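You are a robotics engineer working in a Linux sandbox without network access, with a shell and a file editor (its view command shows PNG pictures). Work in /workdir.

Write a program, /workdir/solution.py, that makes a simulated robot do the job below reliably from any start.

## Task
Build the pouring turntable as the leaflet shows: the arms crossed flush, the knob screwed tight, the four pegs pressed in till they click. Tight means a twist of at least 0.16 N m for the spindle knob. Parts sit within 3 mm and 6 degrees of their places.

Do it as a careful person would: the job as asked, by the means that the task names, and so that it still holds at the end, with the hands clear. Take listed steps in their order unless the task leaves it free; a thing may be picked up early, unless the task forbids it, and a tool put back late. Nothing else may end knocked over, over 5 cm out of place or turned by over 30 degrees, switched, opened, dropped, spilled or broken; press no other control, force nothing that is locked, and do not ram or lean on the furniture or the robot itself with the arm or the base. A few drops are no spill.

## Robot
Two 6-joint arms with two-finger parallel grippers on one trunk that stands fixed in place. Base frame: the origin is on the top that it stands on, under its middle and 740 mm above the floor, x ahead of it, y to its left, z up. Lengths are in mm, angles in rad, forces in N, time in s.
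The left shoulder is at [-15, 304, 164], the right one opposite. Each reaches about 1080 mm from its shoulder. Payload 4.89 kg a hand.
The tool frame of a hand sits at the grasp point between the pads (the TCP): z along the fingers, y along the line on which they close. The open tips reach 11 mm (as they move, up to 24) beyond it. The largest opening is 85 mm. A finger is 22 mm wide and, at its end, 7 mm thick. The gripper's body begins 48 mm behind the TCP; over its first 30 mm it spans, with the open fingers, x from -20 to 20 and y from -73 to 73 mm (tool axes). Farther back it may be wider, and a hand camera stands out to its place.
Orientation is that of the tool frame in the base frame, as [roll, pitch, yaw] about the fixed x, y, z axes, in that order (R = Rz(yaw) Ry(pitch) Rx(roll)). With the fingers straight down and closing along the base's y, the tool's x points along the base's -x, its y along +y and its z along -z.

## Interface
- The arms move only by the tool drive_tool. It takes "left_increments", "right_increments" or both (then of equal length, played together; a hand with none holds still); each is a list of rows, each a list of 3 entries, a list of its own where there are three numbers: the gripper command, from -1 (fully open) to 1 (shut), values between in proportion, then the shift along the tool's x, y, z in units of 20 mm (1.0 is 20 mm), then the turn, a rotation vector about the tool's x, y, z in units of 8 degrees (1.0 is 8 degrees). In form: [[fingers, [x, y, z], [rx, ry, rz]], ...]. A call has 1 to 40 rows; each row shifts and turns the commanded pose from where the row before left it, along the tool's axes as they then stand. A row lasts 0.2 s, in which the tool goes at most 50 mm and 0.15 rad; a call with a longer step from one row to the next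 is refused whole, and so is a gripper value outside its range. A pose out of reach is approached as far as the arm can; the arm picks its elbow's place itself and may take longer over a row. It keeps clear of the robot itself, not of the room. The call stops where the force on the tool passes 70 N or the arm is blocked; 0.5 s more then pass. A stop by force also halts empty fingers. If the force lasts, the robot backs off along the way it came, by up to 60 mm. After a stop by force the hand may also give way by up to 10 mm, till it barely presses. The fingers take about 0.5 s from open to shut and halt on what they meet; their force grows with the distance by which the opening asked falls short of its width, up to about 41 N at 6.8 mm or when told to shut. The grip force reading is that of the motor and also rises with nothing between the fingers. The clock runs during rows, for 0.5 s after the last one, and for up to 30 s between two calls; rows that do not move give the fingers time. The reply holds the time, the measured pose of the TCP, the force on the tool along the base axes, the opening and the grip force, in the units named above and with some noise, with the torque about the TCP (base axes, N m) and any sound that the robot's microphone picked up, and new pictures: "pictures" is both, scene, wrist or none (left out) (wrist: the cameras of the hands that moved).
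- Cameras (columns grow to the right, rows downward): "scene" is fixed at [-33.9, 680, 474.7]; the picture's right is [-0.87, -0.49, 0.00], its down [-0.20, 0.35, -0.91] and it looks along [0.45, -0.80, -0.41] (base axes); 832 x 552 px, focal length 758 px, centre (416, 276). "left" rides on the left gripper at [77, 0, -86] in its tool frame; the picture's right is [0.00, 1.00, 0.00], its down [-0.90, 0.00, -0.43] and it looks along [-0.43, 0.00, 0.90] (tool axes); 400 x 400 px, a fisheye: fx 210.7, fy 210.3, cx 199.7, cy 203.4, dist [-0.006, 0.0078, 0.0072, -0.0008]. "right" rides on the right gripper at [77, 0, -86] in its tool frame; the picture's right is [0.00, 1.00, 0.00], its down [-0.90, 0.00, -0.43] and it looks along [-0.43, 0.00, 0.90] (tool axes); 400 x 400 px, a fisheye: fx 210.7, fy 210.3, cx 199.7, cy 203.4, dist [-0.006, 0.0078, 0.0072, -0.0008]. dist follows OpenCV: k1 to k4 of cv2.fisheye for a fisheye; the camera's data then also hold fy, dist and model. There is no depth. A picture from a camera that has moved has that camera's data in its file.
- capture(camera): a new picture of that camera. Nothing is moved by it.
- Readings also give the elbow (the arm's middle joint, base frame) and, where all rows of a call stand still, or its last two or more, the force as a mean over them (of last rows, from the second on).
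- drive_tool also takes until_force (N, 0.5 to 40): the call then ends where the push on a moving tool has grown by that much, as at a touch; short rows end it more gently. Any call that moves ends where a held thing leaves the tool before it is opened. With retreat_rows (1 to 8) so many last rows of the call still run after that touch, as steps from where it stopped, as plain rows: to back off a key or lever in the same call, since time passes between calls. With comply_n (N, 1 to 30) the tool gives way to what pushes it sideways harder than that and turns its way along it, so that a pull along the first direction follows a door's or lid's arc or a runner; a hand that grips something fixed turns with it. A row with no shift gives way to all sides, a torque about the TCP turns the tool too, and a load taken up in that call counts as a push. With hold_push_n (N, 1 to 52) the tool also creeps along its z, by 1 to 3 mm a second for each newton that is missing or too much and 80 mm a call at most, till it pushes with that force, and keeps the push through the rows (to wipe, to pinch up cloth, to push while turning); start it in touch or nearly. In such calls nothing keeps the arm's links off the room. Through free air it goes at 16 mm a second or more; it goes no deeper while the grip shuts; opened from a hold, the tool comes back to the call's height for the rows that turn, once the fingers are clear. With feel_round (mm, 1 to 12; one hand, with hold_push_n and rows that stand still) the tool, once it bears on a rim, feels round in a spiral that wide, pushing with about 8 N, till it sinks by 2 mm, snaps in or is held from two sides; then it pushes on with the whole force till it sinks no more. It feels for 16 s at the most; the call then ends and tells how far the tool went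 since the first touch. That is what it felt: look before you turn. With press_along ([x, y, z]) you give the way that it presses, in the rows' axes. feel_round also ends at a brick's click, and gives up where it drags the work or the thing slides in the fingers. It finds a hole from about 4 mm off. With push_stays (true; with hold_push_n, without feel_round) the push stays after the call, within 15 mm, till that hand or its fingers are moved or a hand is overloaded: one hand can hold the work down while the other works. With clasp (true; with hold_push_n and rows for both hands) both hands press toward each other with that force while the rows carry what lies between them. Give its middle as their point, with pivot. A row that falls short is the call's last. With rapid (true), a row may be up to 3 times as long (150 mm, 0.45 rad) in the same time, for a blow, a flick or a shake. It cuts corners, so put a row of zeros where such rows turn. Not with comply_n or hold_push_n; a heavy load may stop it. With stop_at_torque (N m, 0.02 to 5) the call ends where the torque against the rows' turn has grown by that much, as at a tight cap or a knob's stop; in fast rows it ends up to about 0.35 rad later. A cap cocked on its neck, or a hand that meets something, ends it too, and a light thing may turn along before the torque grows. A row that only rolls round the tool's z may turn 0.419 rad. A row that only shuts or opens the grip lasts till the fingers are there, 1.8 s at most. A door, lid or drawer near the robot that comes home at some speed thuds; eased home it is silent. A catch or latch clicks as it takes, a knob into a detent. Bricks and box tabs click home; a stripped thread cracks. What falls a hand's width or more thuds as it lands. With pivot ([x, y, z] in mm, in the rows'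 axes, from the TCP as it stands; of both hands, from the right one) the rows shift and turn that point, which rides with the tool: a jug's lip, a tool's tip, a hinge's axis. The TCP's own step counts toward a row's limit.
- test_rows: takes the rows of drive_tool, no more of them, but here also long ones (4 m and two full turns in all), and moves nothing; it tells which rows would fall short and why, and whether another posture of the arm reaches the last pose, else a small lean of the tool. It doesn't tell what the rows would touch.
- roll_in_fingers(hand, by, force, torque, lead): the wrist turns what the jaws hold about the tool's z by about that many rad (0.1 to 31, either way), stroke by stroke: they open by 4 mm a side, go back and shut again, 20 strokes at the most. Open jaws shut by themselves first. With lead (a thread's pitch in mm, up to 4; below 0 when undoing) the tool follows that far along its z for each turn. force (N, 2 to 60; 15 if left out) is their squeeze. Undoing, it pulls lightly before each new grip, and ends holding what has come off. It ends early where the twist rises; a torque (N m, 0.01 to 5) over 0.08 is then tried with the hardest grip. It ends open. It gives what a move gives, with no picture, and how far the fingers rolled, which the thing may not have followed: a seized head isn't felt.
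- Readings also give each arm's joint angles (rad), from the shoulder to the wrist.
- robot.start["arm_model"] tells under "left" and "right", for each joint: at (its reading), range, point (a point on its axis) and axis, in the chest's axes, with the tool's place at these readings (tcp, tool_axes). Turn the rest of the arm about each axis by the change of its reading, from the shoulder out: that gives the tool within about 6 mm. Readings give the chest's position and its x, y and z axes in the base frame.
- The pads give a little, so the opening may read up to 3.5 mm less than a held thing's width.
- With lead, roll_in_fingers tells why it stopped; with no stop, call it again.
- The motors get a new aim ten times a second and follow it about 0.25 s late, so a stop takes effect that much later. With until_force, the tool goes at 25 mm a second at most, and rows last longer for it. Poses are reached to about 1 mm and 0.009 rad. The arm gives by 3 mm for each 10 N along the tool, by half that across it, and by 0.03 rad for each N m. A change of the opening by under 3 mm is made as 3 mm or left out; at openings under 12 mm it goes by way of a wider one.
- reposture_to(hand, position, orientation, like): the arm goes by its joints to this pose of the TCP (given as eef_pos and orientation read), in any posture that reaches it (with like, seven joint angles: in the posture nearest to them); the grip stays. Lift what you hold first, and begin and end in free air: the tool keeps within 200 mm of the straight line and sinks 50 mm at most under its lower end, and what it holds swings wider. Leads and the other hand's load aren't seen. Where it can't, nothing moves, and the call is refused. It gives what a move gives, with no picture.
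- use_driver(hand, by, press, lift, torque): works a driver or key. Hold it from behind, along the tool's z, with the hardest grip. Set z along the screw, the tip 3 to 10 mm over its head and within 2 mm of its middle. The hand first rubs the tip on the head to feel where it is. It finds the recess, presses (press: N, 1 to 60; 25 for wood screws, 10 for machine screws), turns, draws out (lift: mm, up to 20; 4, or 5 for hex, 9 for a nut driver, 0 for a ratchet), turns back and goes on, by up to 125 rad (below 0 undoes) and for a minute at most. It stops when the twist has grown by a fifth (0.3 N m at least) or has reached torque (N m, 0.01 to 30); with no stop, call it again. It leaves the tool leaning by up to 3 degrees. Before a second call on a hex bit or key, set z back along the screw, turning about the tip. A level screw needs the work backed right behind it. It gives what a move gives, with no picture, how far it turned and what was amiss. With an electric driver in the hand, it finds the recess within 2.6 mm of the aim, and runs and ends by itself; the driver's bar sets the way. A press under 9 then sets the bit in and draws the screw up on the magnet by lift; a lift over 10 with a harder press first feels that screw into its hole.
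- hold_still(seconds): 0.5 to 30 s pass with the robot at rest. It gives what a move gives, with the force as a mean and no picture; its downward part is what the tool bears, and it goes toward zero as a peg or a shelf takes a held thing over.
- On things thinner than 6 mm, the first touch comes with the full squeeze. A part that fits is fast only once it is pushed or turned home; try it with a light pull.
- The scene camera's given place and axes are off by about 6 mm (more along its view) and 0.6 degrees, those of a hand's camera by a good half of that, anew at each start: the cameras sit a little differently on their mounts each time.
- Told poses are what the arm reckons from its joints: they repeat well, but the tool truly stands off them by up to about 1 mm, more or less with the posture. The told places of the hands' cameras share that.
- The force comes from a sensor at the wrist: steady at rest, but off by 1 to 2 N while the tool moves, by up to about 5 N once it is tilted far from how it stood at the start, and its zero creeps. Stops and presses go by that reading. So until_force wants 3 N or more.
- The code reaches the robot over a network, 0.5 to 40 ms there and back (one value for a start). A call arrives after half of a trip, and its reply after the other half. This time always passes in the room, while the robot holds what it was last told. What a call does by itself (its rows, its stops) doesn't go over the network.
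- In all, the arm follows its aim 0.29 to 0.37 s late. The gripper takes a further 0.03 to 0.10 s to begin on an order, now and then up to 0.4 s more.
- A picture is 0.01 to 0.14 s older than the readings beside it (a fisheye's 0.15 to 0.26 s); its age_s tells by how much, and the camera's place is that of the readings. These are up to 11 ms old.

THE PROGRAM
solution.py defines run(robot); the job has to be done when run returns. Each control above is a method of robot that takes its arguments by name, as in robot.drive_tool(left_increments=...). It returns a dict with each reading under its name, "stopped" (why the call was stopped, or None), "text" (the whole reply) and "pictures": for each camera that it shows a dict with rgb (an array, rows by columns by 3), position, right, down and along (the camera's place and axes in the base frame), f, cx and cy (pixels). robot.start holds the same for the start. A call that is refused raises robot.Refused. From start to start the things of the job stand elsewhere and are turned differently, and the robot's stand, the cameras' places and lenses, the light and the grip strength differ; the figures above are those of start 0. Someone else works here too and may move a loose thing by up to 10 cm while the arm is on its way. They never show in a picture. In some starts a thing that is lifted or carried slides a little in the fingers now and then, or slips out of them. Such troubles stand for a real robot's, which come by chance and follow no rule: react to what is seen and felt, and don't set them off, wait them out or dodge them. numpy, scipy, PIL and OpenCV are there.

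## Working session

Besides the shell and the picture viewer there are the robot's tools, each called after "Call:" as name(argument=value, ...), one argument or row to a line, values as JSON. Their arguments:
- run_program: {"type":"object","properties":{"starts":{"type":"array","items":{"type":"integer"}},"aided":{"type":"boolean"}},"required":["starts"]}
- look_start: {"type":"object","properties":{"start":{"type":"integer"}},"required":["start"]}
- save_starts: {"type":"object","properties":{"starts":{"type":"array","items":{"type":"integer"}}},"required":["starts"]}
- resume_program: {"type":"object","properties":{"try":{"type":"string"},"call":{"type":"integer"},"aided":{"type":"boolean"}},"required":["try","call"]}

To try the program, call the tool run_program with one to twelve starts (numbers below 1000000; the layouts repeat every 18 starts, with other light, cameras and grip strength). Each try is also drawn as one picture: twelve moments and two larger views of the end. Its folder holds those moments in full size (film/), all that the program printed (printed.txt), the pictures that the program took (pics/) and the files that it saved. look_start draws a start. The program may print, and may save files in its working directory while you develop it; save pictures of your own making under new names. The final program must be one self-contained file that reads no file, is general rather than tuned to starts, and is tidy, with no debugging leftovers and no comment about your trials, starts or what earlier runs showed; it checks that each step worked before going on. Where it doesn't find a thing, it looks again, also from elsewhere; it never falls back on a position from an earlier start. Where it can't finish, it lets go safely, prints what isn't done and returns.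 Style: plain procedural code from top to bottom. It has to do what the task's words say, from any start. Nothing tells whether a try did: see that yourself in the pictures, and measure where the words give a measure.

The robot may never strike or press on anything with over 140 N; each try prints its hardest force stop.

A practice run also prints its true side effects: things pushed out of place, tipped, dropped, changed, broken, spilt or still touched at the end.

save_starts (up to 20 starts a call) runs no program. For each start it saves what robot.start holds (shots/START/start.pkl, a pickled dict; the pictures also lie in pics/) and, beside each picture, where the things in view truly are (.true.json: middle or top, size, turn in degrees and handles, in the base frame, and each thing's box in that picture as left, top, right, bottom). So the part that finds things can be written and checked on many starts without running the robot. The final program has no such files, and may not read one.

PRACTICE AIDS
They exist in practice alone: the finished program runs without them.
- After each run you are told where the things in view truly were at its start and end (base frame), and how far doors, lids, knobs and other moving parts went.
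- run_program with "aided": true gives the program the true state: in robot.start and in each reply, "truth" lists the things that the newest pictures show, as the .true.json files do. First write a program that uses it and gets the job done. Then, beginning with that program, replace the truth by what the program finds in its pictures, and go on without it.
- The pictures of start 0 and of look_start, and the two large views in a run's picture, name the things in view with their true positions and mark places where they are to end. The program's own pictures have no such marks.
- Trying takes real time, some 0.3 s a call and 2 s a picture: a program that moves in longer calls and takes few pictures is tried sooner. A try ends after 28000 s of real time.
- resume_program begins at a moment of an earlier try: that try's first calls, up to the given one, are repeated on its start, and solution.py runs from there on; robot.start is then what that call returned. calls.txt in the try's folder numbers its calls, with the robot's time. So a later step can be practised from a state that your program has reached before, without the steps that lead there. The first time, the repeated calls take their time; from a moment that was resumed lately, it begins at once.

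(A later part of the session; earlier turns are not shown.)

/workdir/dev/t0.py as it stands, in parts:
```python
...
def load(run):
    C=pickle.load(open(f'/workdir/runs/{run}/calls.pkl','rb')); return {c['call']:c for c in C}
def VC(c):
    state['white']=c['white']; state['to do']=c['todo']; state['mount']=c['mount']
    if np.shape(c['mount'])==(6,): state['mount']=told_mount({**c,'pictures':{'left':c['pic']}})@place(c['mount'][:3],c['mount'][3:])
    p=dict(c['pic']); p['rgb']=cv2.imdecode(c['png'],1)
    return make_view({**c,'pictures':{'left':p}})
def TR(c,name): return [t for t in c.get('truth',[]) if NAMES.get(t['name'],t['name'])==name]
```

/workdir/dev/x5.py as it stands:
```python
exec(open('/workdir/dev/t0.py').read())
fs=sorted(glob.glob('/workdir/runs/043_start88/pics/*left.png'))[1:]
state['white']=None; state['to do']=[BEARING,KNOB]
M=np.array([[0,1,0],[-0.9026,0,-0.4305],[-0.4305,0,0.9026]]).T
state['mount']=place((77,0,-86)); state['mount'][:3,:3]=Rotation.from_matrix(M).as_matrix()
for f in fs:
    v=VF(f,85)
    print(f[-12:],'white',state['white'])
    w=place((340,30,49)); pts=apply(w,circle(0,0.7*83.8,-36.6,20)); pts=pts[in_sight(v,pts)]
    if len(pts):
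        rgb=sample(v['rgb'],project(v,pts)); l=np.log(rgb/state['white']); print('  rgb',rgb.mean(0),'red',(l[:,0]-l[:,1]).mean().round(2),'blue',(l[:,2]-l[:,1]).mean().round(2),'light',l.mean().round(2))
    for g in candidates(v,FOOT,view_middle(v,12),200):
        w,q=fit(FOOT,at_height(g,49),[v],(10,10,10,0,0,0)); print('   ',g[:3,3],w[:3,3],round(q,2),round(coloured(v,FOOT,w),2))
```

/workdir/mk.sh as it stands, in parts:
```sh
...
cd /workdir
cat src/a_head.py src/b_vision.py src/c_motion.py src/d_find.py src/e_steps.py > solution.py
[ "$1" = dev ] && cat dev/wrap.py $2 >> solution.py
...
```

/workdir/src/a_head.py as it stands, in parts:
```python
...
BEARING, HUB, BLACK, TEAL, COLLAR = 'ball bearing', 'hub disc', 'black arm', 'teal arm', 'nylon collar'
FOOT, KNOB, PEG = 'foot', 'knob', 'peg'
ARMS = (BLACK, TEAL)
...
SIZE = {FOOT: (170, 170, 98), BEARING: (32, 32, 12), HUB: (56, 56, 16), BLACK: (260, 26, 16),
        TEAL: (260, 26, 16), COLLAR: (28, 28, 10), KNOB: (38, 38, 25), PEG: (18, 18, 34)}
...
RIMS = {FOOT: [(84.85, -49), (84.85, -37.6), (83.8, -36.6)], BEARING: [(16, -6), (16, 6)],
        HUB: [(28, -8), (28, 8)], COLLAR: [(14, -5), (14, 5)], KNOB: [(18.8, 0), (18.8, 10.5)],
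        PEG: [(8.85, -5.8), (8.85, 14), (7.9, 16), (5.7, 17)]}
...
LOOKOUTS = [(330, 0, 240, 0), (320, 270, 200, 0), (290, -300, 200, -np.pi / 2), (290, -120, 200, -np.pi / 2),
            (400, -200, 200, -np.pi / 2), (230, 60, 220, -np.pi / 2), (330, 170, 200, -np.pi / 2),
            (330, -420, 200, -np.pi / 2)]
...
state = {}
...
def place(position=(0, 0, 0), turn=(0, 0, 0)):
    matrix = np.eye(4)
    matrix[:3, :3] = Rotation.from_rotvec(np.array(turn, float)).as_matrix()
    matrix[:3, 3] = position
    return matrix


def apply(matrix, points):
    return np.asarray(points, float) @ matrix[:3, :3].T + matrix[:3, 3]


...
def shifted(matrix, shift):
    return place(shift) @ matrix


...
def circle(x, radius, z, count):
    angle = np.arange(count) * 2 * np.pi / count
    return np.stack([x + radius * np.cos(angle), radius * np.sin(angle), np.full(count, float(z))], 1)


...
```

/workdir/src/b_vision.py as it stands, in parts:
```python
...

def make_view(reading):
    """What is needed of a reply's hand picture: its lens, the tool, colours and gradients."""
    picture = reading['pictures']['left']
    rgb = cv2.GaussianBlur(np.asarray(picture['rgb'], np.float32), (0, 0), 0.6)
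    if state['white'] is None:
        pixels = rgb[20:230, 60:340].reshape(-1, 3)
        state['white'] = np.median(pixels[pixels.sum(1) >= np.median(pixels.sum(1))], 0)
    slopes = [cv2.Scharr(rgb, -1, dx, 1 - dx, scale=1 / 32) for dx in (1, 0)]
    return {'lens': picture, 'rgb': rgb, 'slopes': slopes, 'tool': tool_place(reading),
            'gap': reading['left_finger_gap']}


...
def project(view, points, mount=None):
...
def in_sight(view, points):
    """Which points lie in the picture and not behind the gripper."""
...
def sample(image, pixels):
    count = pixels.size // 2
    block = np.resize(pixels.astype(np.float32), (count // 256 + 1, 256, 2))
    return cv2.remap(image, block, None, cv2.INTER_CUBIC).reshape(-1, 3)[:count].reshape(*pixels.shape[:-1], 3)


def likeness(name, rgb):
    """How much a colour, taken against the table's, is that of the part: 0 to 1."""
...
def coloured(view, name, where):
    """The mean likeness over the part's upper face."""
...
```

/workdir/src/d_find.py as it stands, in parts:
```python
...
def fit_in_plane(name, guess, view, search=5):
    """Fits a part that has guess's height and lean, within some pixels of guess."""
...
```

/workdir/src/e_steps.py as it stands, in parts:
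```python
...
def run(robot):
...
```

```bash
cd /workdir && cat > dev/col.py <<'E'
exec(open('/workdir/dev/t0.py').read())
import os,re
M=np.array([[0,1,0],[-0.9026,0,-0.4305],[-0.4305,0,0.9026]]).T
data={}
for d in sorted(glob.glob('/workdir/runs/0*')):
    s=int(d.split('start')[1]); run=os.path.basename(d)
    if s in data or not os.path.exists(d+'/calls.pkl') or int(run[:3])<13: continue
    try: C=load(run)
    except Exception as e: continue
    ks=[k for k in C if 'png' in C[k] and C[k].get('truth') and 'left_eef_pos' in C[k] and C[k].get('white') is not None]
    k0=[k for k in C if 'png' in C[k]]
    if not ks or not k0 or C[k0[0]]['clock']>30: continue
    first=cv2.imdecode(C[k0[0]]['png'],1)
    rec={'first':first,'parts':{}}
    for k in ks:
        c=C[k]
        if c['mount'] is None or c['left_finger_gap']<80 and c['left_eef_pos'][2]>90: continue
        try: v=VC(c)
        except Exception as e: continue
        for n in SIZE:
            for t in TR(c,n):
                if n!=FOOT and t['centre'][2]>30: continue
                if n==FOOT and k>14: continue
                w=place(t['centre'],(0,0,np.radians(t['yaw'])))
                if np.linalg.norm(w[:2,3]-v['tool'][:2,3])>130: continue
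                if n in ARMS: p=apply(shifted(w,(0,0,8)),np.linspace([-100,0,0],[100,0,0],20))
                else: r,z=RIMS[n][-1]; p=apply(w,circle(0,0.7*r,z,20))
                p=p[in_sight(v,p)]
                if len(p)>10: rec['parts'].setdefault(n,[]).append(sample(v['rgb'],project(v,p)))
    data[s]=rec
pickle.dump(data,open('/workdir/dev/col.pkl','wb')); print(len(data),sorted(data))
E
python3 dev/col.py
cat > dev/col2.py <<'E'
exec(open('/workdir/dev/t0.py').read())
data=pickle.load(open('/workdir/dev/col.pkl','rb'))
def w_old(im):
    rgb=cv2.GaussianBlur(im.astype(np.float32),(0,0),0.6); p=rgb[20:230,60:340].reshape(-1,3)
    return np.median(p[p.sum(1)>=np.median(p.sum(1))],0)
def w_new(im):
    rgb=cv2.GaussianBlur(im.astype(np.float32),(0,0),0.6); p=rgb[20:230,20:380].reshape(-1,3)
    p=p[p.max(1)<248]
    return np.median(p[p.sum(1)>=np.percentile(p.sum(1),75)],0)
if __name__=='__main__':
  for s,r in sorted(data.items(),key=lambda x:w_old(x[1]['first']).sum()):
    out=f"{s:3d}"
    for wf in (w_old,w_new):
        state['white']=wf(r['first']); out+=' | %3.0f %3.0f %3.0f '%tuple(state['white'])
        for n in SIZE:
            v=[likeness(n,x).mean() for x in r['parts'].get(n,[])]
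            out+=' %s%.2f'%(n[0] if n!=BEARING else 'r',np.percentile(v,20)) if v else '   -  '
    print(out)
E
python3 dev/col2.py
```

```text
51 [18, 19, 20, 21, 22, 23, 24, 25, 26, 27, 28, 29, 30, 31, 32, 33, 34, 35, 36, 37, 38, 39, 40, 41, 42, 43, 44, 45, 46, 47, 48, 49, 50, 51, 52, 53, 54, 55, 56, 57, 58, 59, 60, 61, 62, 63, 64, 65, 66, 67, 75]
 28 | 170 160 143  f0.95 r0.97 h0.98 b0.85 t0.99 n0.87 k0.97 p1.00 | 175 165 148  f0.95 r0.97 h0.98 b0.86 t0.99 n0.85 k0.97 p1.00
 54 | 167 165 148  f0.95 r1.00 h1.00 b0.73 t0.97 n0.74 k0.97 p1.00 | 174 171 154  f0.95 r1.00 h1.00 b0.77 t0.97 n0.70 k0.98 p1.00
 32 | 177 171 155  f0.95 r1.00 h0.99 b0.88 t0.92 n0.76 k0.97 p1.00 | 181 174 158  f0.95 r1.00 h0.99 b0.89 t0.92 n0.74 k0.97 p1.00
 60 | 187 171 152  f0.95 r1.00 h1.00 b0.83 t0.90 n0.71 k0.98 p1.00 | 196 179 159  f0.95 r1.00 h1.00 b0.85 t0.89 n0.67 k0.99 p1.00
 49 | 183 178 157  f0.94 r1.00 h1.00 b0.90 t1.00 n0.75 k0.95 p1.00 | 188 183 161  f0.94 r1.00 h1.00 b0.91 t1.00 n0.72 k0.96 p1.00
 26 | 177 175 168  f0.95 r1.00 h0.95 b0.84 t0.96 n0.76 k0.99 p1.00 | 182 180 174  f0.95 r1.00 h0.95 b0.85 t0.96 n0.73 k0.99 p1.00
 36 | 182 178 164  f0.95 r1.00 h1.00 b0.83 t0.91 n0.51 k0.99 p1.00 | 189 186 171  f0.95 r1.00 h1.00 b0.85 t0.91 n0.47 k1.00 p1.00
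 50 | 193 183 159  f0.20 r0.00 h0.00 b0.90 t0.96 n0.65 k0.00 p0.00 | 198 188 163  f0.20 r0.00 h0.00 b0.92 t0.96 n0.63 k0.00 p0.00
 33 | 190 180 169  f0.95 r1.00 h0.97 b0.86 t0.88 n0.83 k0.98 p1.00 | 195 185 174  f0.95 r1.00 h0.97 b0.87 t0.88 n0.81 k0.99 p1.00
 59 | 191 185 166  f0.95 r1.00 h0.99 b0.89 t0.90 n0.75 k0.90 p1.00 | 199 193 173  f0.95 r1.00 h0.99 b0.92 t0.90 n0.72 k0.92 p1.00
 62 | 193 186 170  f0.95 r1.00 h0.99 b0.81 t0.93 n0.79 k0.99 p1.00 | 199 192 177  f0.94 r1.00 h0.99 b0.83 t0.93 n0.76 k0.99 p1.00
 58 | 196 186 171  f0.95 r1.00 h0.97 b0.91 t0.91 n0.74 k0.99 p1.00 | 204 194 178  f0.95 r1.00 h0.97 b0.92 t0.91 n0.71 k1.00 p1.00
 67 | 188 191 182  f0.95 r1.00 h1.00 b0.91 t0.92 n0.65 k0.98 p1.00 | 193 196 187  f0.95 r1.00 h1.00 b0.93 t0.92 n0.63 k0.98 p1.00
 63 | 205 190 168  f0.95 r1.00 h1.00 b0.70 t0.92 n0.59 k0.98 p1.00 | 211 197 176  f0.94 r1.00 h1.00 b0.73 t0.92 n0.55 k0.98 p1.00
 57 | 211 191 167  f0.95 r1.00 h0.96 b0.86 t0.85 n0.71 k0.96 p1.00 | 220 198 174  f0.95 r1.00 h0.96 b0.88 t0.86 n0.67 k0.97 p1.00
 61 | 202 194 173  f0.95 r1.00 h0.99 b0.88 t0.92 n0.61 k1.00 p1.00 | 210 201 180  f0.95 r1.00 h0.99 b0.89 t0.92 n0.58 k1.00 p1.00
 51 | 191 194 184  f0.95 r1.00 h0.98 b0.86 t0.97 n0.73 k0.96 p1.00 | 195 199 188  f0.95 r1.00 h0.98 b0.87 t0.97 n0.71 k0.97 p1.00
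 38 | 202 194 175  f0.95 r1.00 h1.00 b0.90 t0.91 n0.51 k0.99 p1.00 | 208 200 180  f0.95 r1.00 h1.00 b0.91 t0.91 n0.49 k1.00 p1.00
 45 | 205 192 176  f0.95 r1.00 h0.99 b0.69 t0.97 n0.82 k0.97 p1.00 | 217 204 187  f0.95 r1.00 h0.99 b0.74 t0.97 n0.77 k0.98 p1.00
 66 | 204 195 181  f0.95 r1.00 h0.87 b0.90 t0.92 n0.48 k0.99 p1.00 | 209 201 187  f0.95 r1.00 h0.87 b0.92 t0.92 n0.46 k1.00 p1.00
 39 | 210 202 176  f0.94 r1.00 h1.00 b0.91 t0.92 n0.61 k1.00 p1.00 | 215 206 181  f0.93 r1.00 h1.00 b0.92 t0.92 n0.59 k1.00 p1.00
 44 | 201 202 188  f0.95 r1.00 h0.99 b0.93 t1.00 n0.72 k1.00 p1.00 | 209 210 196  f0.95 r1.00 h0.99 b0.94 t1.00 n0.68 k1.00 p1.00
 47 | 207 200 185  f0.95 r1.00 h0.94 b0.90 t0.94 n0.76 k0.95 p1.00 | 214 209 193  f0.95 r1.00 h0.94 b0.92 t0.94 n0.73 k0.96 p1.00
 25 | 203 204 186  f0.95 r1.00 h1.00 b0.76 t0.91 n0.45 k0.98 p1.00 | 209 210 192  f0.95 r1.00 h1.00 b0.78 t0.91 n0.42 k0.99 p1.00
 21 | 209 203 188  f0.95 r1.00 h1.00 b0.88 t0.94 n0.61 k1.00 p1.00 | 212 205 190  f0.94 r1.00 h1.00 b0.88 t0.94 n0.60 k1.00 p1.00
 18 | 208 204 188  f0.95 r1.00 h1.00 b0.89 t0.95 n0.73 k0.96 p1.00 | 212 207 192  f0.95 r1.00 h1.00 b0.90 t0.95 n0.71 k0.96 p1.00
 65 | 225 203 177  f0.95 r1.00 h1.00 b0.90 t0.93 n0.66 k0.99 p1.00 | 231 209 183  f0.95 r1.00 h1.00 b0.91 t0.93 n0.64 k0.99 p1.00
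 31 | 221 205 185  f0.95 r1.00 h1.00 b0.90 t0.97 n0.65 k0.97 p1.00 | 228 212 192  f0.94 r1.00 h1.00 b0.92 t0.96 n0.63 k0.98 p1.00
 64 | 210 210 193  f0.95 r1.00 h0.88 b0.84 t0.93 n0.70 k0.99 p1.00 | 214 213 196  f0.95 r1.00 h0.88 b0.85 t0.93 n0.69 k1.00 p1.00
 42 | 237 204 173  f0.95 r1.00 h1.00 b0.80 t0.91 n0.64 k0.92 p1.00 | 242 208 177  f0.95 r1.00 h1.00 b0.82 t0.91 n0.62 k0.93 p1.00
 34 | 219 207 189  f0.94 r1.00 h1.00 b0.75 t0.90 n0.58 k0.99 p1.00 | 221 209 191  f0.94 r1.00 h1.00 b0.75 t0.90 n0.57 k0.99 p1.00
 56 | 213 210 194  f0.94 r1.00 h1.00 b0.77 t1.00 n0.71 k0.99 p1.00 | 216 212 197  f0.94 r1.00 h1.00 b0.78 t1.00 n0.70 k1.00 p1.00
 53 | 222 209 188  f0.95 r1.00 h1.00 b0.85 t1.00 n0.80 k0.97 p1.00 | 228 216 195  f0.94 r1.00 h1.00 b0.86 t1.00 n0.77 k0.98 p1.00
 19 | 216 213 192  f0.95 r1.00 h0.91 b0.91 t0.91 n0.54 k1.00 p1.00 | 221 218 197  f0.95 r1.00 h0.91 b0.92 t0.91 n0.52 k1.00 p1.00
 29 | 211 211 199  f0.95 r1.00 h1.00 b0.84 t0.93 n0.48 k1.00 p1.00 | 216 217 204  f0.95 r1.00 h1.00 b0.85 t0.93 n0.46 k1.00 p1.00
 43 | 218 210 193  f0.95 r1.00 h0.97 b0.86 t0.92 n0.62 k1.00 p1.00 | 226 218 201  f0.95 r1.00 h0.97 b0.87 t0.92 n0.59 k1.00 p1.00
 27 | 226 211 188  f0.95 r1.00 h0.83 b0.75 t0.92 n0.67 k0.88 p1.00 | 231 216 192  f0.95 r1.00 h0.83 b0.76 t0.92 n0.65 k0.89 p1.00
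 30 | 224 215 193  f0.94 r1.00 h0.87 b0.83 t0.92 n0.52 k0.96 p1.00 | 228 219 197  f0.93 r1.00 h0.87 b0.84 t0.92 n0.50 k0.96 p1.00
 41 | 220 213 198  f0.95 r1.00 h1.00 b0.84 t0.94 n0.57 k0.99 p1.00 | 224 217 202  f0.94 r1.00 h1.00 b0.85 t0.94 n0.56 k0.99 p1.00
 22 | 226 213 194  f0.95 r1.00 h1.00 b0.87 t0.92 n0.68 k0.99 p1.00 | 233 220 200  f0.95 r1.00 h1.00 b0.88 t0.92 n0.65 k0.99 p1.00
 23 | 214 218 207  f0.95 r1.00 h1.00 b0.87 t0.95 n0.54 k0.99 p1.00 | 221 224 213  f0.95 r1.00 h1.00 b0.88 t0.95 n0.51 k1.00 p1.00
 46 | 228 215 198  f0.95 r1.00 h0.96 b0.83 t0.94 n0.64 k0.96 p1.00 | 232 218 201  f0.95 r1.00 h0.96 b0.84 t0.94 n0.63 k0.96 p1.00
 52 | 219 218 205  f0.95 r1.00 h1.00 b0.91 t1.00 n0.61 k0.99 p1.00 | 223 223 210  f0.95 r1.00 h1.00 b0.92 t1.00 n0.60 k0.99 p1.00
 24 | 230 223 203  f0.95 r1.00 h1.00 b0.88 t0.99 n0.68 k1.00 p1.00 | 235 229 208  f0.95 r1.00 h1.00 b0.89 t0.99 n0.66 k1.00 p1.00
 55 | 242 220 201  f0.95 r1.00 h0.99 b0.82 t0.94 n0.65 k0.98 p1.00 | 242 220 201  f0.95 r1.00 h0.99 b0.82 t0.94 n0.65 k0.98 p1.00
 35 | 234 226 208  f0.97 r1.00 h0.99 b0.84 t0.90 n0.71 k0.97 p1.00 | 235 228 209  f0.97 r1.00 h0.99 b0.84 t0.90 n0.71 k0.97 p1.00
 48 | 252 232 197  f0.95 r0.20 h0.85   -     -   n0.29 k0.77 p0.35 | 238 218 185  f0.95 r0.20 h0.85   -     -   n0.33 k0.72 p0.35
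 20 | 247 237 210  f0.94 r1.00 h1.00   -     -   n0.63 k0.99 p1.00 | 240 230 204  f0.95 r1.00 h1.00   -     -   n0.66 k0.98 p1.00
 40 | 246 237 220  f0.95 r1.00 h0.98 b0.78 t0.92 n0.71 k0.93 p1.00 | 236 226 209  f0.95 r1.00 h0.98 b0.75 t0.92 n0.75 k0.92 p1.00
 75 | 254 253 241  f0.94 r1.00 h0.98 b0.84 t0.89 n0.65 k0.99 p1.00 | 235 224 211  f0.95 r1.00 h0.98 b0.76 t0.93 n0.74 k0.97 p1.00
 37 | 255 255 254  f0.70 r1.00 h1.00 b0.86 t0.91 n0.53 k0.99 p1.00 | 226 217 202  f0.95 r1.00 h1.00 b0.80 t0.94 n0.67 k0.96 p1.00
```

Call:
save_starts(
  starts=[1000,1001,1002,1003,1004,1005,1006,1007,1008,1009,1010,1011,1012,1013,1014,1015,1016,1017,1018,1019],
)

```text
shots/1000: start.pkl, pics/000_scene.true.json, pics/000_right.true.json, pics/000_left.true.json
shots/1001: start.pkl, pics/000_scene.true.json, pics/000_right.true.json, pics/000_left.true.json
shots/1002: start.pkl, pics/000_scene.true.json, pics/000_right.true.json, pics/000_left.true.json
shots/1003: start.pkl, pics/000_scene.true.json, pics/000_right.true.json, pics/000_left.true.json
shots/1004: start.pkl, pics/000_scene.true.json, pics/000_right.true.json, pics/000_left.true.json
shots/1005: start.pkl, pics/000_scene.true.json, pics/000_right.true.json, pics/000_left.true.json
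shots/1006: start.pkl, pics/000_scene.true.json, pics/000_right.true.json, pics/000_left.true.json
shots/1007: start.pkl, pics/000_scene.true.json, pics/000_right.true.json, pics/000_left.true.json
shots/1008: start.pkl, pics/000_scene.true.json, pics/000_right.true.json, pics/000_left.true.json
shots/1009: start.pkl, pics/000_scene.true.json, pics/000_right.true.json, pics/000_left.true.json
shots/1010: start.pkl, pics/000_scene.true.json, pics/000_right.true.json, pics/000_left.true.json
shots/1011: start.pkl, pics/000_scene.true.json, pics/000_right.true.json, pics/000_left.true.json
shots/1012: start.pkl, pics/000_scene.true.json, pics/000_right.true.json, pics/000_left.true.json
shots/1013: start.pkl, pics/000_scene.true.json, pics/000_right.true.json, pics/000_left.true.json
shots/1014: start.pkl, pics/000_scene.true.json, pics/000_right.true.json, pics/000_left.true.json
shots/1015: start.pkl, pics/000_scene.true.json, pics/000_right.true.json, pics/000_left.true.json
shots/1016: start.pkl, pics/000_scene.true.json, pics/000_right.true.json, pics/000_left.true.json
shots/1017: start.pkl, pics/000_scene.true.json, pics/000_right.true.json, pics/000_left.true.json
shots/1018: start.pkl, pics/000_scene.true.json, pics/000_right.true.json, pics/000_left.true.json
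shots/1019: start.pkl, pics/000_scene.true.json, pics/000_right.true.json, pics/000_left.true.json
```

Call:
save_starts(
  starts=[1020,1021,1022,1023,1024,1025,1026,1027,1028,1029,1030,1031,1032,1033,1034,1035,1036,1037,1038,1039],
)

```text
shots/1020: start.pkl, pics/000_scene.true.json, pics/000_right.true.json, pics/000_left.true.json
shots/1021: start.pkl, pics/000_scene.true.json, pics/000_right.true.json, pics/000_left.true.json
shots/1022: start.pkl, pics/000_scene.true.json, pics/000_right.true.json, pics/000_left.true.json
shots/1023: start.pkl, pics/000_scene.true.json, pics/000_right.true.json, pics/000_left.true.json
shots/1024: start.pkl, pics/000_scene.true.json, pics/000_right.true.json, pics/000_left.true.json
shots/1025: start.pkl, pics/000_scene.true.json, pics/000_right.true.json, pics/000_left.true.json
shots/1026: start.pkl, pics/000_scene.true.json, pics/000_right.true.json, pics/000_left.true.json
shots/1027: start.pkl, pics/000_scene.true.json, pics/000_right.true.json, pics/000_left.true.json
shots/1028: start.pkl, pics/000_scene.true.json, pics/000_right.true.json, pics/000_left.true.json
shots/1029: start.pkl, pics/000_scene.true.json, pics/000_right.true.json, pics/000_left.true.json
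shots/1030: start.pkl, pics/000_scene.true.json, pics/000_right.true.json, pics/000_left.true.json
shots/1031: start.pkl, pics/000_scene.true.json, pics/000_right.true.json, pics/000_left.true.json
shots/1032: start.pkl, pics/000_scene.true.json, pics/000_right.true.json, pics/000_left.true.json
shots/1033: start.pkl, pics/000_scene.true.json, pics/000_right.true.json, pics/000_left.true.json
shots/1034: start.pkl, pics/000_scene.true.json, pics/000_right.true.json, pics/000_left.true.json
shots/1035: start.pkl, pics/000_scene.true.json, pics/000_right.true.json, pics/000_left.true.json
shots/1036: start.pkl, pics/000_scene.true.json, pics/000_right.true.json, pics/000_left.true.json
shots/1037: start.pkl, pics/000_scene.true.json, pics/000_right.true.json, pics/000_left.true.json
shots/1038: start.pkl, pics/000_scene.true.json, pics/000_right.true.json, pics/000_left.true.json
shots/1039: start.pkl, pics/000_scene.true.json, pics/000_right.true.json, pics/000_left.true.json
```

```bash
cd /workdir && python3 - <<'E'
import cv2,glob,numpy as np,os
rows=[]
fs={int(f.split('/')[1]):f for f in glob.glob('shots/*/pics/000_left.png')}
for f in glob.glob('runs/*/pics/000_left.png'):
    if f.split('/')[1][:3] in ('014','015','020','026','028','043'): fs.setdefault(int(f.split('start')[1].split('/')[0]),f)
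for s,f in fs.items():
    im=cv2.imread(f)[:,:,::-1].astype(np.float32); p=im[20:230,60:340].reshape(-1,3)
    b=p[p.sum(1)>=np.median(p.sum(1))]; w=np.median(b,0)
    g=cv2.cvtColor(cv2.imread(f),cv2.COLOR_BGR2GRAY).astype(np.float32)
    noise=np.median(np.abs(g-cv2.GaussianBlur(g,(0,0),1.5))[340:395,150:250])
    rows.append((s,w,(p.max(1)>=250).mean(),im[345:395,160:240].reshape(-1,3).mean(0),noise,f))
rows.sort(key=lambda r:r[3].sum())
print(len(rows))
for r in rows[:6]+rows[-10:]: print(r[0],r[1],'clip %.2f'%r[2],'palm',r[3].round(0),'noise %.2f'%r[4])
print('clip'); 
for r in sorted(rows,key=lambda r:-r[2])[:10]: print(r[0],r[1],'clip %.2f'%r[2],'palm',r[3].round(0))
print('dark')
for r in sorted(rows,key=lambda r:r[1].sum())[:6]: print(r[0],r[1])
print('cast')
c=sorted(rows,key=lambda r:r[1][0]/r[1][2])
for r in c[:5]+c[-5:]: print(r[0],r[1])
print('noise',[(r[0],round(float(r[4]),2)) for r in sorted(rows,key=lambda r:-r[4])[:6]])
sel=sorted(rows,key=lambda r:-r[2])[:8]+sorted(rows,key=lambda r:r[1].sum())[:4]
ims=[cv2.putText(cv2.imread(r[5]),str(r[0]),(5,25),0,0.8,(0,255,0),2) for r in sel]
cv2.imwrite('dev/o.png',np.vstack([np.hstack(ims[i:i+4]) for i in range(0,12,4)]))
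E
```

```text
129
32 [170. 164. 149.] clip 0.00 palm [30. 29. 26.] noise 0.44
38 [196. 189. 174.] clip 0.00 palm [30. 29. 26.] noise 0.53
1034 [174. 184. 188.] clip 0.00 palm [26. 29. 31.] noise 1.12
1038 [193. 179. 161.] clip 0.00 palm [32. 29. 26.] noise 0.73
21 [185. 180. 166.] clip 0.00 palm [30. 29. 27.] noise 0.62
78 [170. 175. 169.] clip 0.00 palm [28. 30. 29.] noise 0.60
1018 [245. 248. 235.] clip 0.23 palm [43. 44. 41.] noise 0.80
15 [222. 217. 208.] clip 0.00 palm [44. 43. 42.] noise 0.73
11 [243. 237. 231.] clip 0.14 palm [45. 44. 44.] noise 0.76
16 [255. 255. 239.] clip 0.59 palm [49. 46. 41.] noise 0.74
73 [233. 233. 237.] clip 0.12 palm [44. 45. 47.] noise 0.47
1015 [255. 255. 248.] clip 0.63 palm [48. 46. 42.] noise 1.27
1036 [243. 223. 198.] clip 0.19 palm [52. 46. 40.] noise 0.86
80 [251. 245. 223.] clip 0.29 palm [50. 48. 44.] noise 0.89
48 [245. 225. 191.] clip 0.17 palm [61. 55. 47.] noise 0.62
1003 [253. 246. 218.] clip 0.36 palm [60. 58. 50.] noise 1.51
clip
1015 [255. 255. 248.] clip 0.63 palm [48. 46. 42.]
16 [255. 255. 239.] clip 0.59 palm [49. 46. 41.]
88 [255. 255. 235.] clip 0.55 palm [47. 42. 36.]
6 [255. 242. 219.] clip 0.45 palm [41. 37. 33.]
35 [254. 252. 239.] clip 0.39 palm [43. 41. 38.]
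1007 [250. 254. 240.] clip 0.38 palm [30. 32. 29.]
37 [254. 252. 237.] clip 0.37 palm [38. 36. 34.]
34 [253. 244. 225.] clip 0.37 palm [45. 42. 38.]
1003 [253. 246. 218.] clip 0.36 palm [60. 58. 50.]
1012 [254. 246. 227.] clip 0.35 palm [39. 36. 33.]
dark
32 [170. 164. 149.]
54 [170. 167. 150.]
1025 [172. 167. 151.]
60 [182. 166. 148.]
36 [176. 173. 160.]
74 [183. 172. 155.]
cast
1034 [174. 184. 188.]
1039 [222. 227. 228.]
73 [233. 233. 237.]
14 [207. 211. 209.]
12 [212. 217. 214.]
57 [206. 187. 165.]
48 [245. 225. 191.]
65 [204. 183. 159.]
10 [245. 219. 188.]
42 [254. 220. 188.]
noise [(34, 1.56), (1008, 1.56), (1003, 1.51), (7, 1.5), (30, 1.49), (6, 1.48)]
```

View /workdir/dev/o.png

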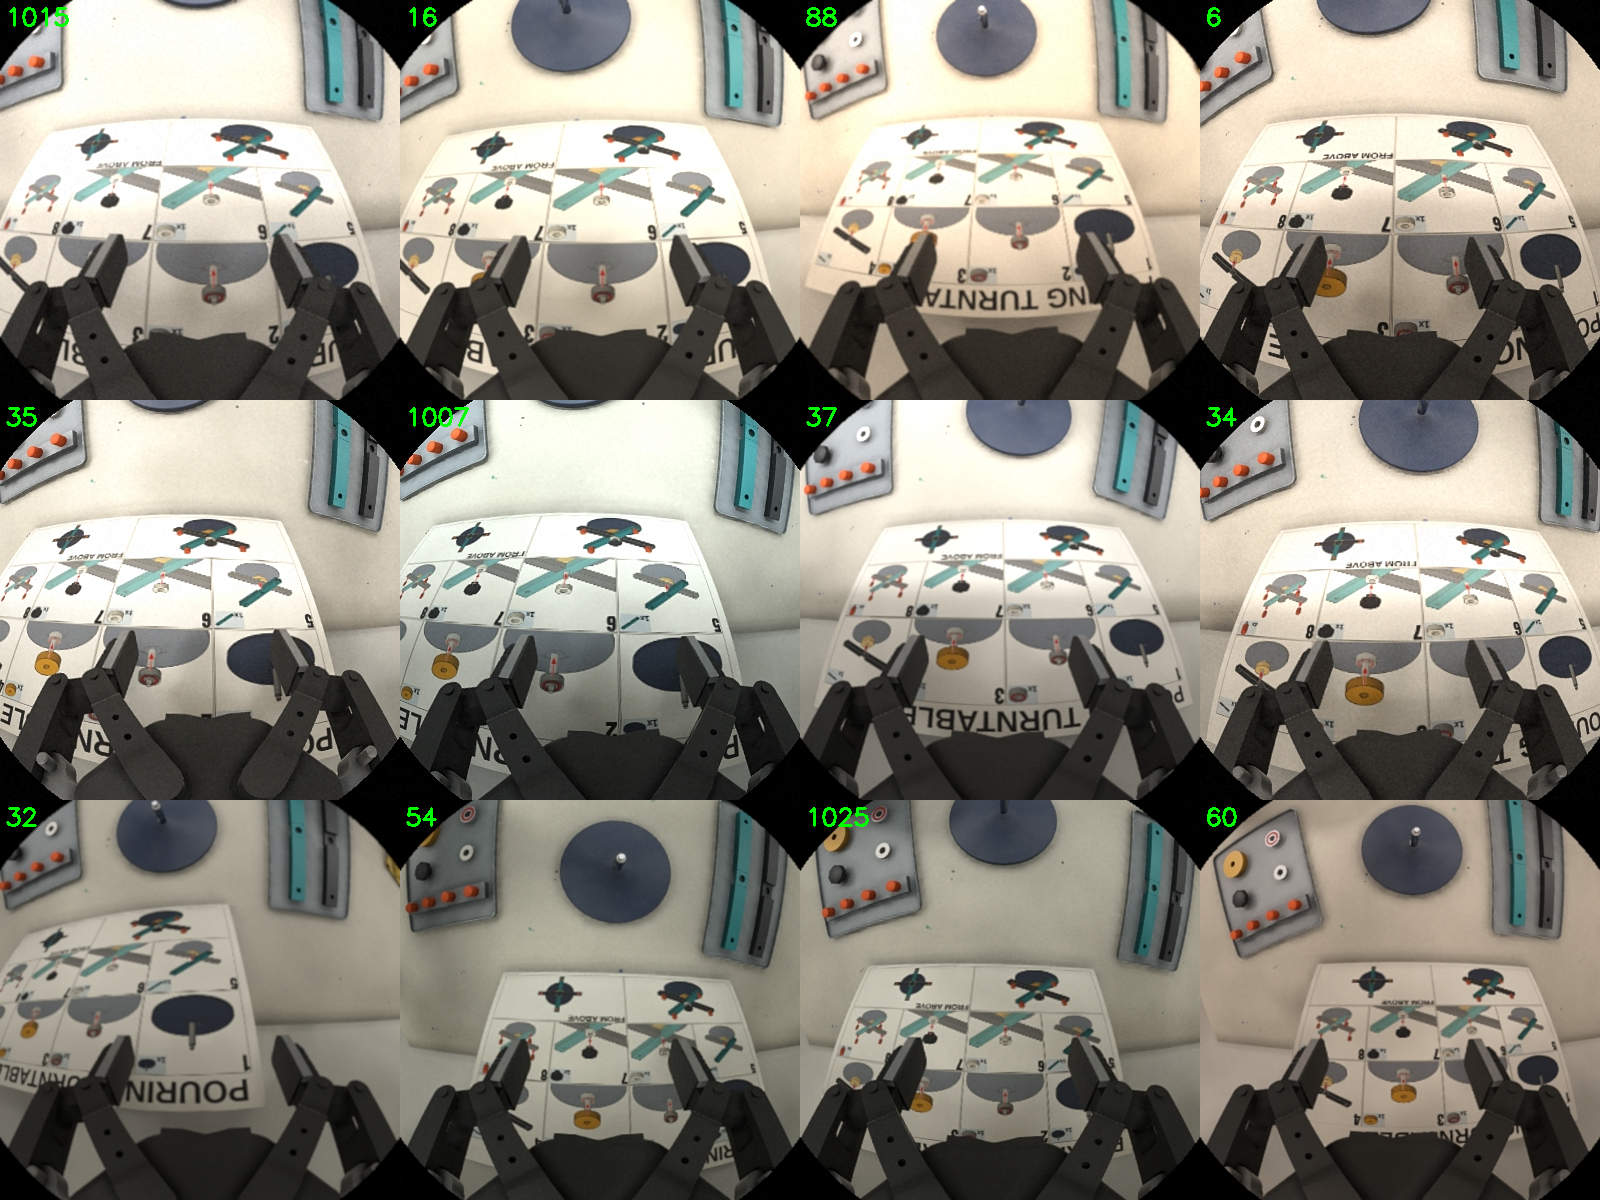

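```bash
cd /workdir && python3 - <<'E'
s=open('src/b_vision.py').read()
s=s.replace("""        pixels = rgb[20:230, 60:340].reshape(-1, 3)
        state['white'] = np.median(pixels[pixels.sum(1) >= np.median(pixels.sum(1))], 0)
""","""        state['white'] = table_colour(rgb)
""")
s=s.replace('''def make_view(reading):''','''def table_colour(rgb):
    """The colour of the table, the brightest thing in a picture. Overexposed pixels don't count for its hue."""
    pixels = rgb[20:230, 20:380].reshape(-1, 3)
    sound = pixels[pixels.max(1) < 248]
    hue = np.median(sound[sound.sum(1) >= np.percentile(sound.sum(1), 80)], 0)
    return hue * np.percentile(pixels.sum(1), 75) / hue.sum()


def make_view(reading):''')
open('src/b_vision.py','w').write(s)
s=open('dev/col2.py').read()
s=s[:s.index('def w_new')]+"def w_new(im): return table_colour(cv2.GaussianBlur(im.astype(np.float32),(0,0),0.6))\n"+s[s.index('if __name__'):]
open('dev/col2.py','w').write(s)
E
python3 dev/col2.py | awk 'NR<=4 || NR>=42'; python3 dev/x5.py | grep -v "^    .* 0\.[0-4][0-9]* [0-9.]*$" | head -24
```

```text
 28 | 170 160 143  f0.95 r0.97 h0.98 b0.85 t0.99 n0.87 k0.97 p1.00 | 167 157 141  f0.95 r0.97 h0.98 b0.84 t0.99 n0.89 k0.96 p1.00
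 54 | 167 165 148  f0.95 r1.00 h1.00 b0.73 t0.97 n0.74 k0.97 p1.00 | 164 162 146  f0.95 r1.00 h1.00 b0.71 t0.97 n0.75 k0.97 p1.00
 32 | 177 171 155  f0.95 r1.00 h0.99 b0.88 t0.92 n0.76 k0.97 p1.00 | 174 168 153  f0.95 r1.00 h0.99 b0.87 t0.92 n0.77 k0.97 p1.00
 60 | 187 171 152  f0.95 r1.00 h1.00 b0.83 t0.90 n0.71 k0.98 p1.00 | 180 165 146  f0.95 r1.00 h1.00 b0.80 t0.89 n0.74 k0.97 p1.00
 46 | 228 215 198  f0.95 r1.00 h0.96 b0.83 t0.94 n0.64 k0.96 p1.00 | 226 213 196  f0.95 r1.00 h0.96 b0.82 t0.94 n0.65 k0.96 p1.00
 52 | 219 218 205  f0.95 r1.00 h1.00 b0.91 t1.00 n0.61 k0.99 p1.00 | 216 216 203  f0.95 r1.00 h1.00 b0.91 t1.00 n0.62 k0.99 p1.00
 24 | 230 223 203  f0.95 r1.00 h1.00 b0.88 t0.99 n0.68 k1.00 p1.00 | 221 215 197  f0.95 r1.00 h1.00 b0.86 t0.99 n0.71 k0.99 p1.00
 55 | 242 220 201  f0.95 r1.00 h0.99 b0.82 t0.94 n0.65 k0.98 p1.00 | 238 217 199  f0.95 r1.00 h0.99 b0.81 t0.94 n0.66 k0.98 p1.00
 35 | 234 226 208  f0.97 r1.00 h0.99 b0.84 t0.90 n0.71 k0.97 p1.00 | 229 222 204  f0.97 r1.00 h0.99 b0.82 t0.90 n0.73 k0.97 p1.00
 48 | 252 232 197  f0.95 r0.20 h0.85   -     -   n0.29 k0.77 p0.35 | 248 227 193  f0.95 r0.20 h0.85   -     -   n0.30 k0.75 p0.35
 20 | 247 237 210  f0.94 r1.00 h1.00   -     -   n0.63 k0.99 p1.00 | 243 233 206  f0.94 r1.00 h1.00   -     -   n0.65 k0.98 p1.00
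 40 | 246 237 220  f0.95 r1.00 h0.98 b0.78 t0.92 n0.71 k0.93 p1.00 | 240 230 213  f0.95 r1.00 h0.98 b0.76 t0.92 n0.73 k0.92 p1.00
 75 | 254 253 241  f0.94 r1.00 h0.98 b0.84 t0.89 n0.65 k0.99 p1.00 | 261 249 234  f0.95 r1.00 h0.98 b0.84 t0.93 n0.65 k0.99 p1.00
 37 | 255 255 254  f0.70 r1.00 h1.00 b0.86 t0.91 n0.53 k0.99 p1.00 | 266 255 236  f0.95 r1.00 h1.00 b0.86 t0.94 n0.54 k0.99 p1.00
005_left.png white [274.83 252.83 223.77]
  rgb [106.96 106.79 117.02] red -0.08 blue 0.22 light -0.84
    [335.59  33.46  12.  ] [335.8   33.64  47.6 ] 1.0 0.96
006_left.png white [274.83 252.83 223.77]
  rgb [102.29 101.69 111.61] red -0.08 blue 0.22 light -0.88
007_left.png white [274.83 252.83 223.77]
009_left.png white [274.83 252.83 223.77]
  rgb [ 98.93  98.44 107.61] red -0.08 blue 0.21 light -0.91
    [341.23  34.81  12.  ] [343.06  32.94  48.81] 1.0 0.93
010_left.png white [274.83 252.83 223.77]
  rgb [120.43 118.7  126.94] red -0.07 blue 0.19 light -0.72
    [341.49  21.42  12.  ] [342.45  32.45  49.68] 1.0 0.74
    [341.49  24.42  12.  ] [342.44  32.45  49.67] 1.0 0.74
    [341.49  27.42  12.  ] [342.44  32.45  49.68] 1.0 0.74
011_left.png white [274.83 252.83 223.77]
  rgb [100.31  99.24 107.74] red -0.08 blue 0.21 light -0.91
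    [343.43  34.21  12.  ] [344.4   33.25  46.8 ] 1.0 0.93
013_left.png white [274.83 252.83 223.77]
  rgb [ 95.36  95.37 104.84] red -0.09 blue 0.22 light -0.94
    [345.21  36.81  12.  ] [345.17  30.8   46.34] 0.97 0.87
014_left.png white [274.83 252.83 223.77]
```

```bash
cd /workdir && cat > dev/col3.py <<'E'
exec(open('/workdir/dev/t0.py').read())
import os
from multiprocessing import Pool
def job(run):
    try: C=load(run)
    except Exception: return None
    k0=[k for k in C if 'png' in C[k]]
    if not k0 or C[k0[0]]['clock']>30: return None
    white=table_colour(cv2.GaussianBlur(cv2.imdecode(C[k0[0]]['png'],1).astype(np.float32),(0,0),0.6))
    out={}
    for k in k0:
        c=C[k]
        if not c.get('truth') or 'left_eef_pos' not in c or c['left_finger_gap']<80 or k<14: continue
        p=c['left_eef_pos']
        if not any(np.linalg.norm(np.subtract(p,s[:3]))<5 for s in LOOKOUTS): continue
        try: v=VC(c)
        except Exception: continue
        state['white']=white
        for n in (BEARING,HUB,COLLAR,KNOB,PEG,BLACK,TEAL):
            for t in TR(c,n):
                if t['centre'][2]>30 or np.linalg.norm(np.subtract(t['centre'][:2],p[:2]))>150 or t['tilt']>2: continue
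                w=place(t['centre'],(0,0,np.radians(t['yaw'])))
                w,q=fit_in_plane(n,w,v)
                out.setdefault(n,[]).append((q,coloured(v,n,w)))
    return run,out
runs=[os.path.basename(d) for d in sorted(glob.glob('/workdir/runs/0*')) if os.path.basename(d)[:3] in ('014','015','020','026','039') and os.path.exists(d+'/calls.pkl')]
with Pool(6) as P: R=[r for r in P.map(job,runs) if r]
for n in (BEARING,HUB,COLLAR,KNOB,PEG,BLACK,TEAL):
    a=np.array([np.median(o[n],0) if n==PEG else o[n][0] for r,o in R if n in o]); rs=[r for r,o in R if n in o]
    print(n,len(a),'quality',np.percentile(a[:,0],[0,5,25,50]),'colour',np.percentile(a[:,1],[0,5,25,50]),rs[a[:,0].argmin()],rs[a[:,1].argmin()])
E
nproc; python3 dev/col3.py
```

```text
2
ball bearing 20 quality [0.78 0.82 0.92 0.96] colour [0.99 1.   1.   1.  ] 026_start57 039_start50
hub disc 22 quality [0.86 0.88 0.95 0.95] colour [0.84 1.   1.   1.  ] 020_start49 014_start27
nylon collar 23 quality [0.94 0.97 1.   1.  ] colour [0.81 0.86 0.94 0.99] 020_start55 014_start19
knob 22 quality [1. 1. 1. 1.] colour [0.82 0.86 0.87 0.92] 014_start19 026_start59
peg 23 quality [0.94 0.95 0.96 0.97] colour [1. 1. 1. 1.] 026_start56 014_start19
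black arm 24 quality [0.83 0.86 0.9  0.94] colour [0.5  0.68 0.84 0.89] 026_start57 026_start63
teal arm 24 quality [0.77 0.81 0.93 0.98] colour [0.96 0.98 1.   1.  ] 026_start66 026_start63
```

```bash
cd /workdir && ls runs/043_start82/film; cat > dev/endsheet.py <<'E'
import cv2,glob,numpy as np,sys
rows=[]
for r in sys.argv[1:]:
    fs=sorted(glob.glob(f'/workdir/runs/{r}/pics/*_left.png'))
    film=sorted(glob.glob(f'/workdir/runs/{r}/film/*'))
    sc=cv2.resize(cv2.imread([f for f in film if f.endswith(('png','jpg'))][-1]),(603,400))
    im=np.hstack([sc,cv2.imread(fs[-1])])
    rows.append(cv2.putText(im,r,(5,25),0,0.8,(0,255,0),2))
while len(rows)%2: rows.append(rows[0]*0)
cv2.imwrite('/workdir/dev/o.png',np.vstack([np.hstack(rows[i:i+2]) for i in range(0,len(rows),2)]))
E
python3 dev/endsheet.py 043_start82 043_start83 043_start85 043_start86 043_start89 043_start91
```

```text
00_0s.png
01_31s.png
02_48s.png
03_77s.png
04_100s.png
05_132s.png
06_158s.png
07_199s.png
08_247s.png
09_432s.png
10_510s.png
11_631s.png
```

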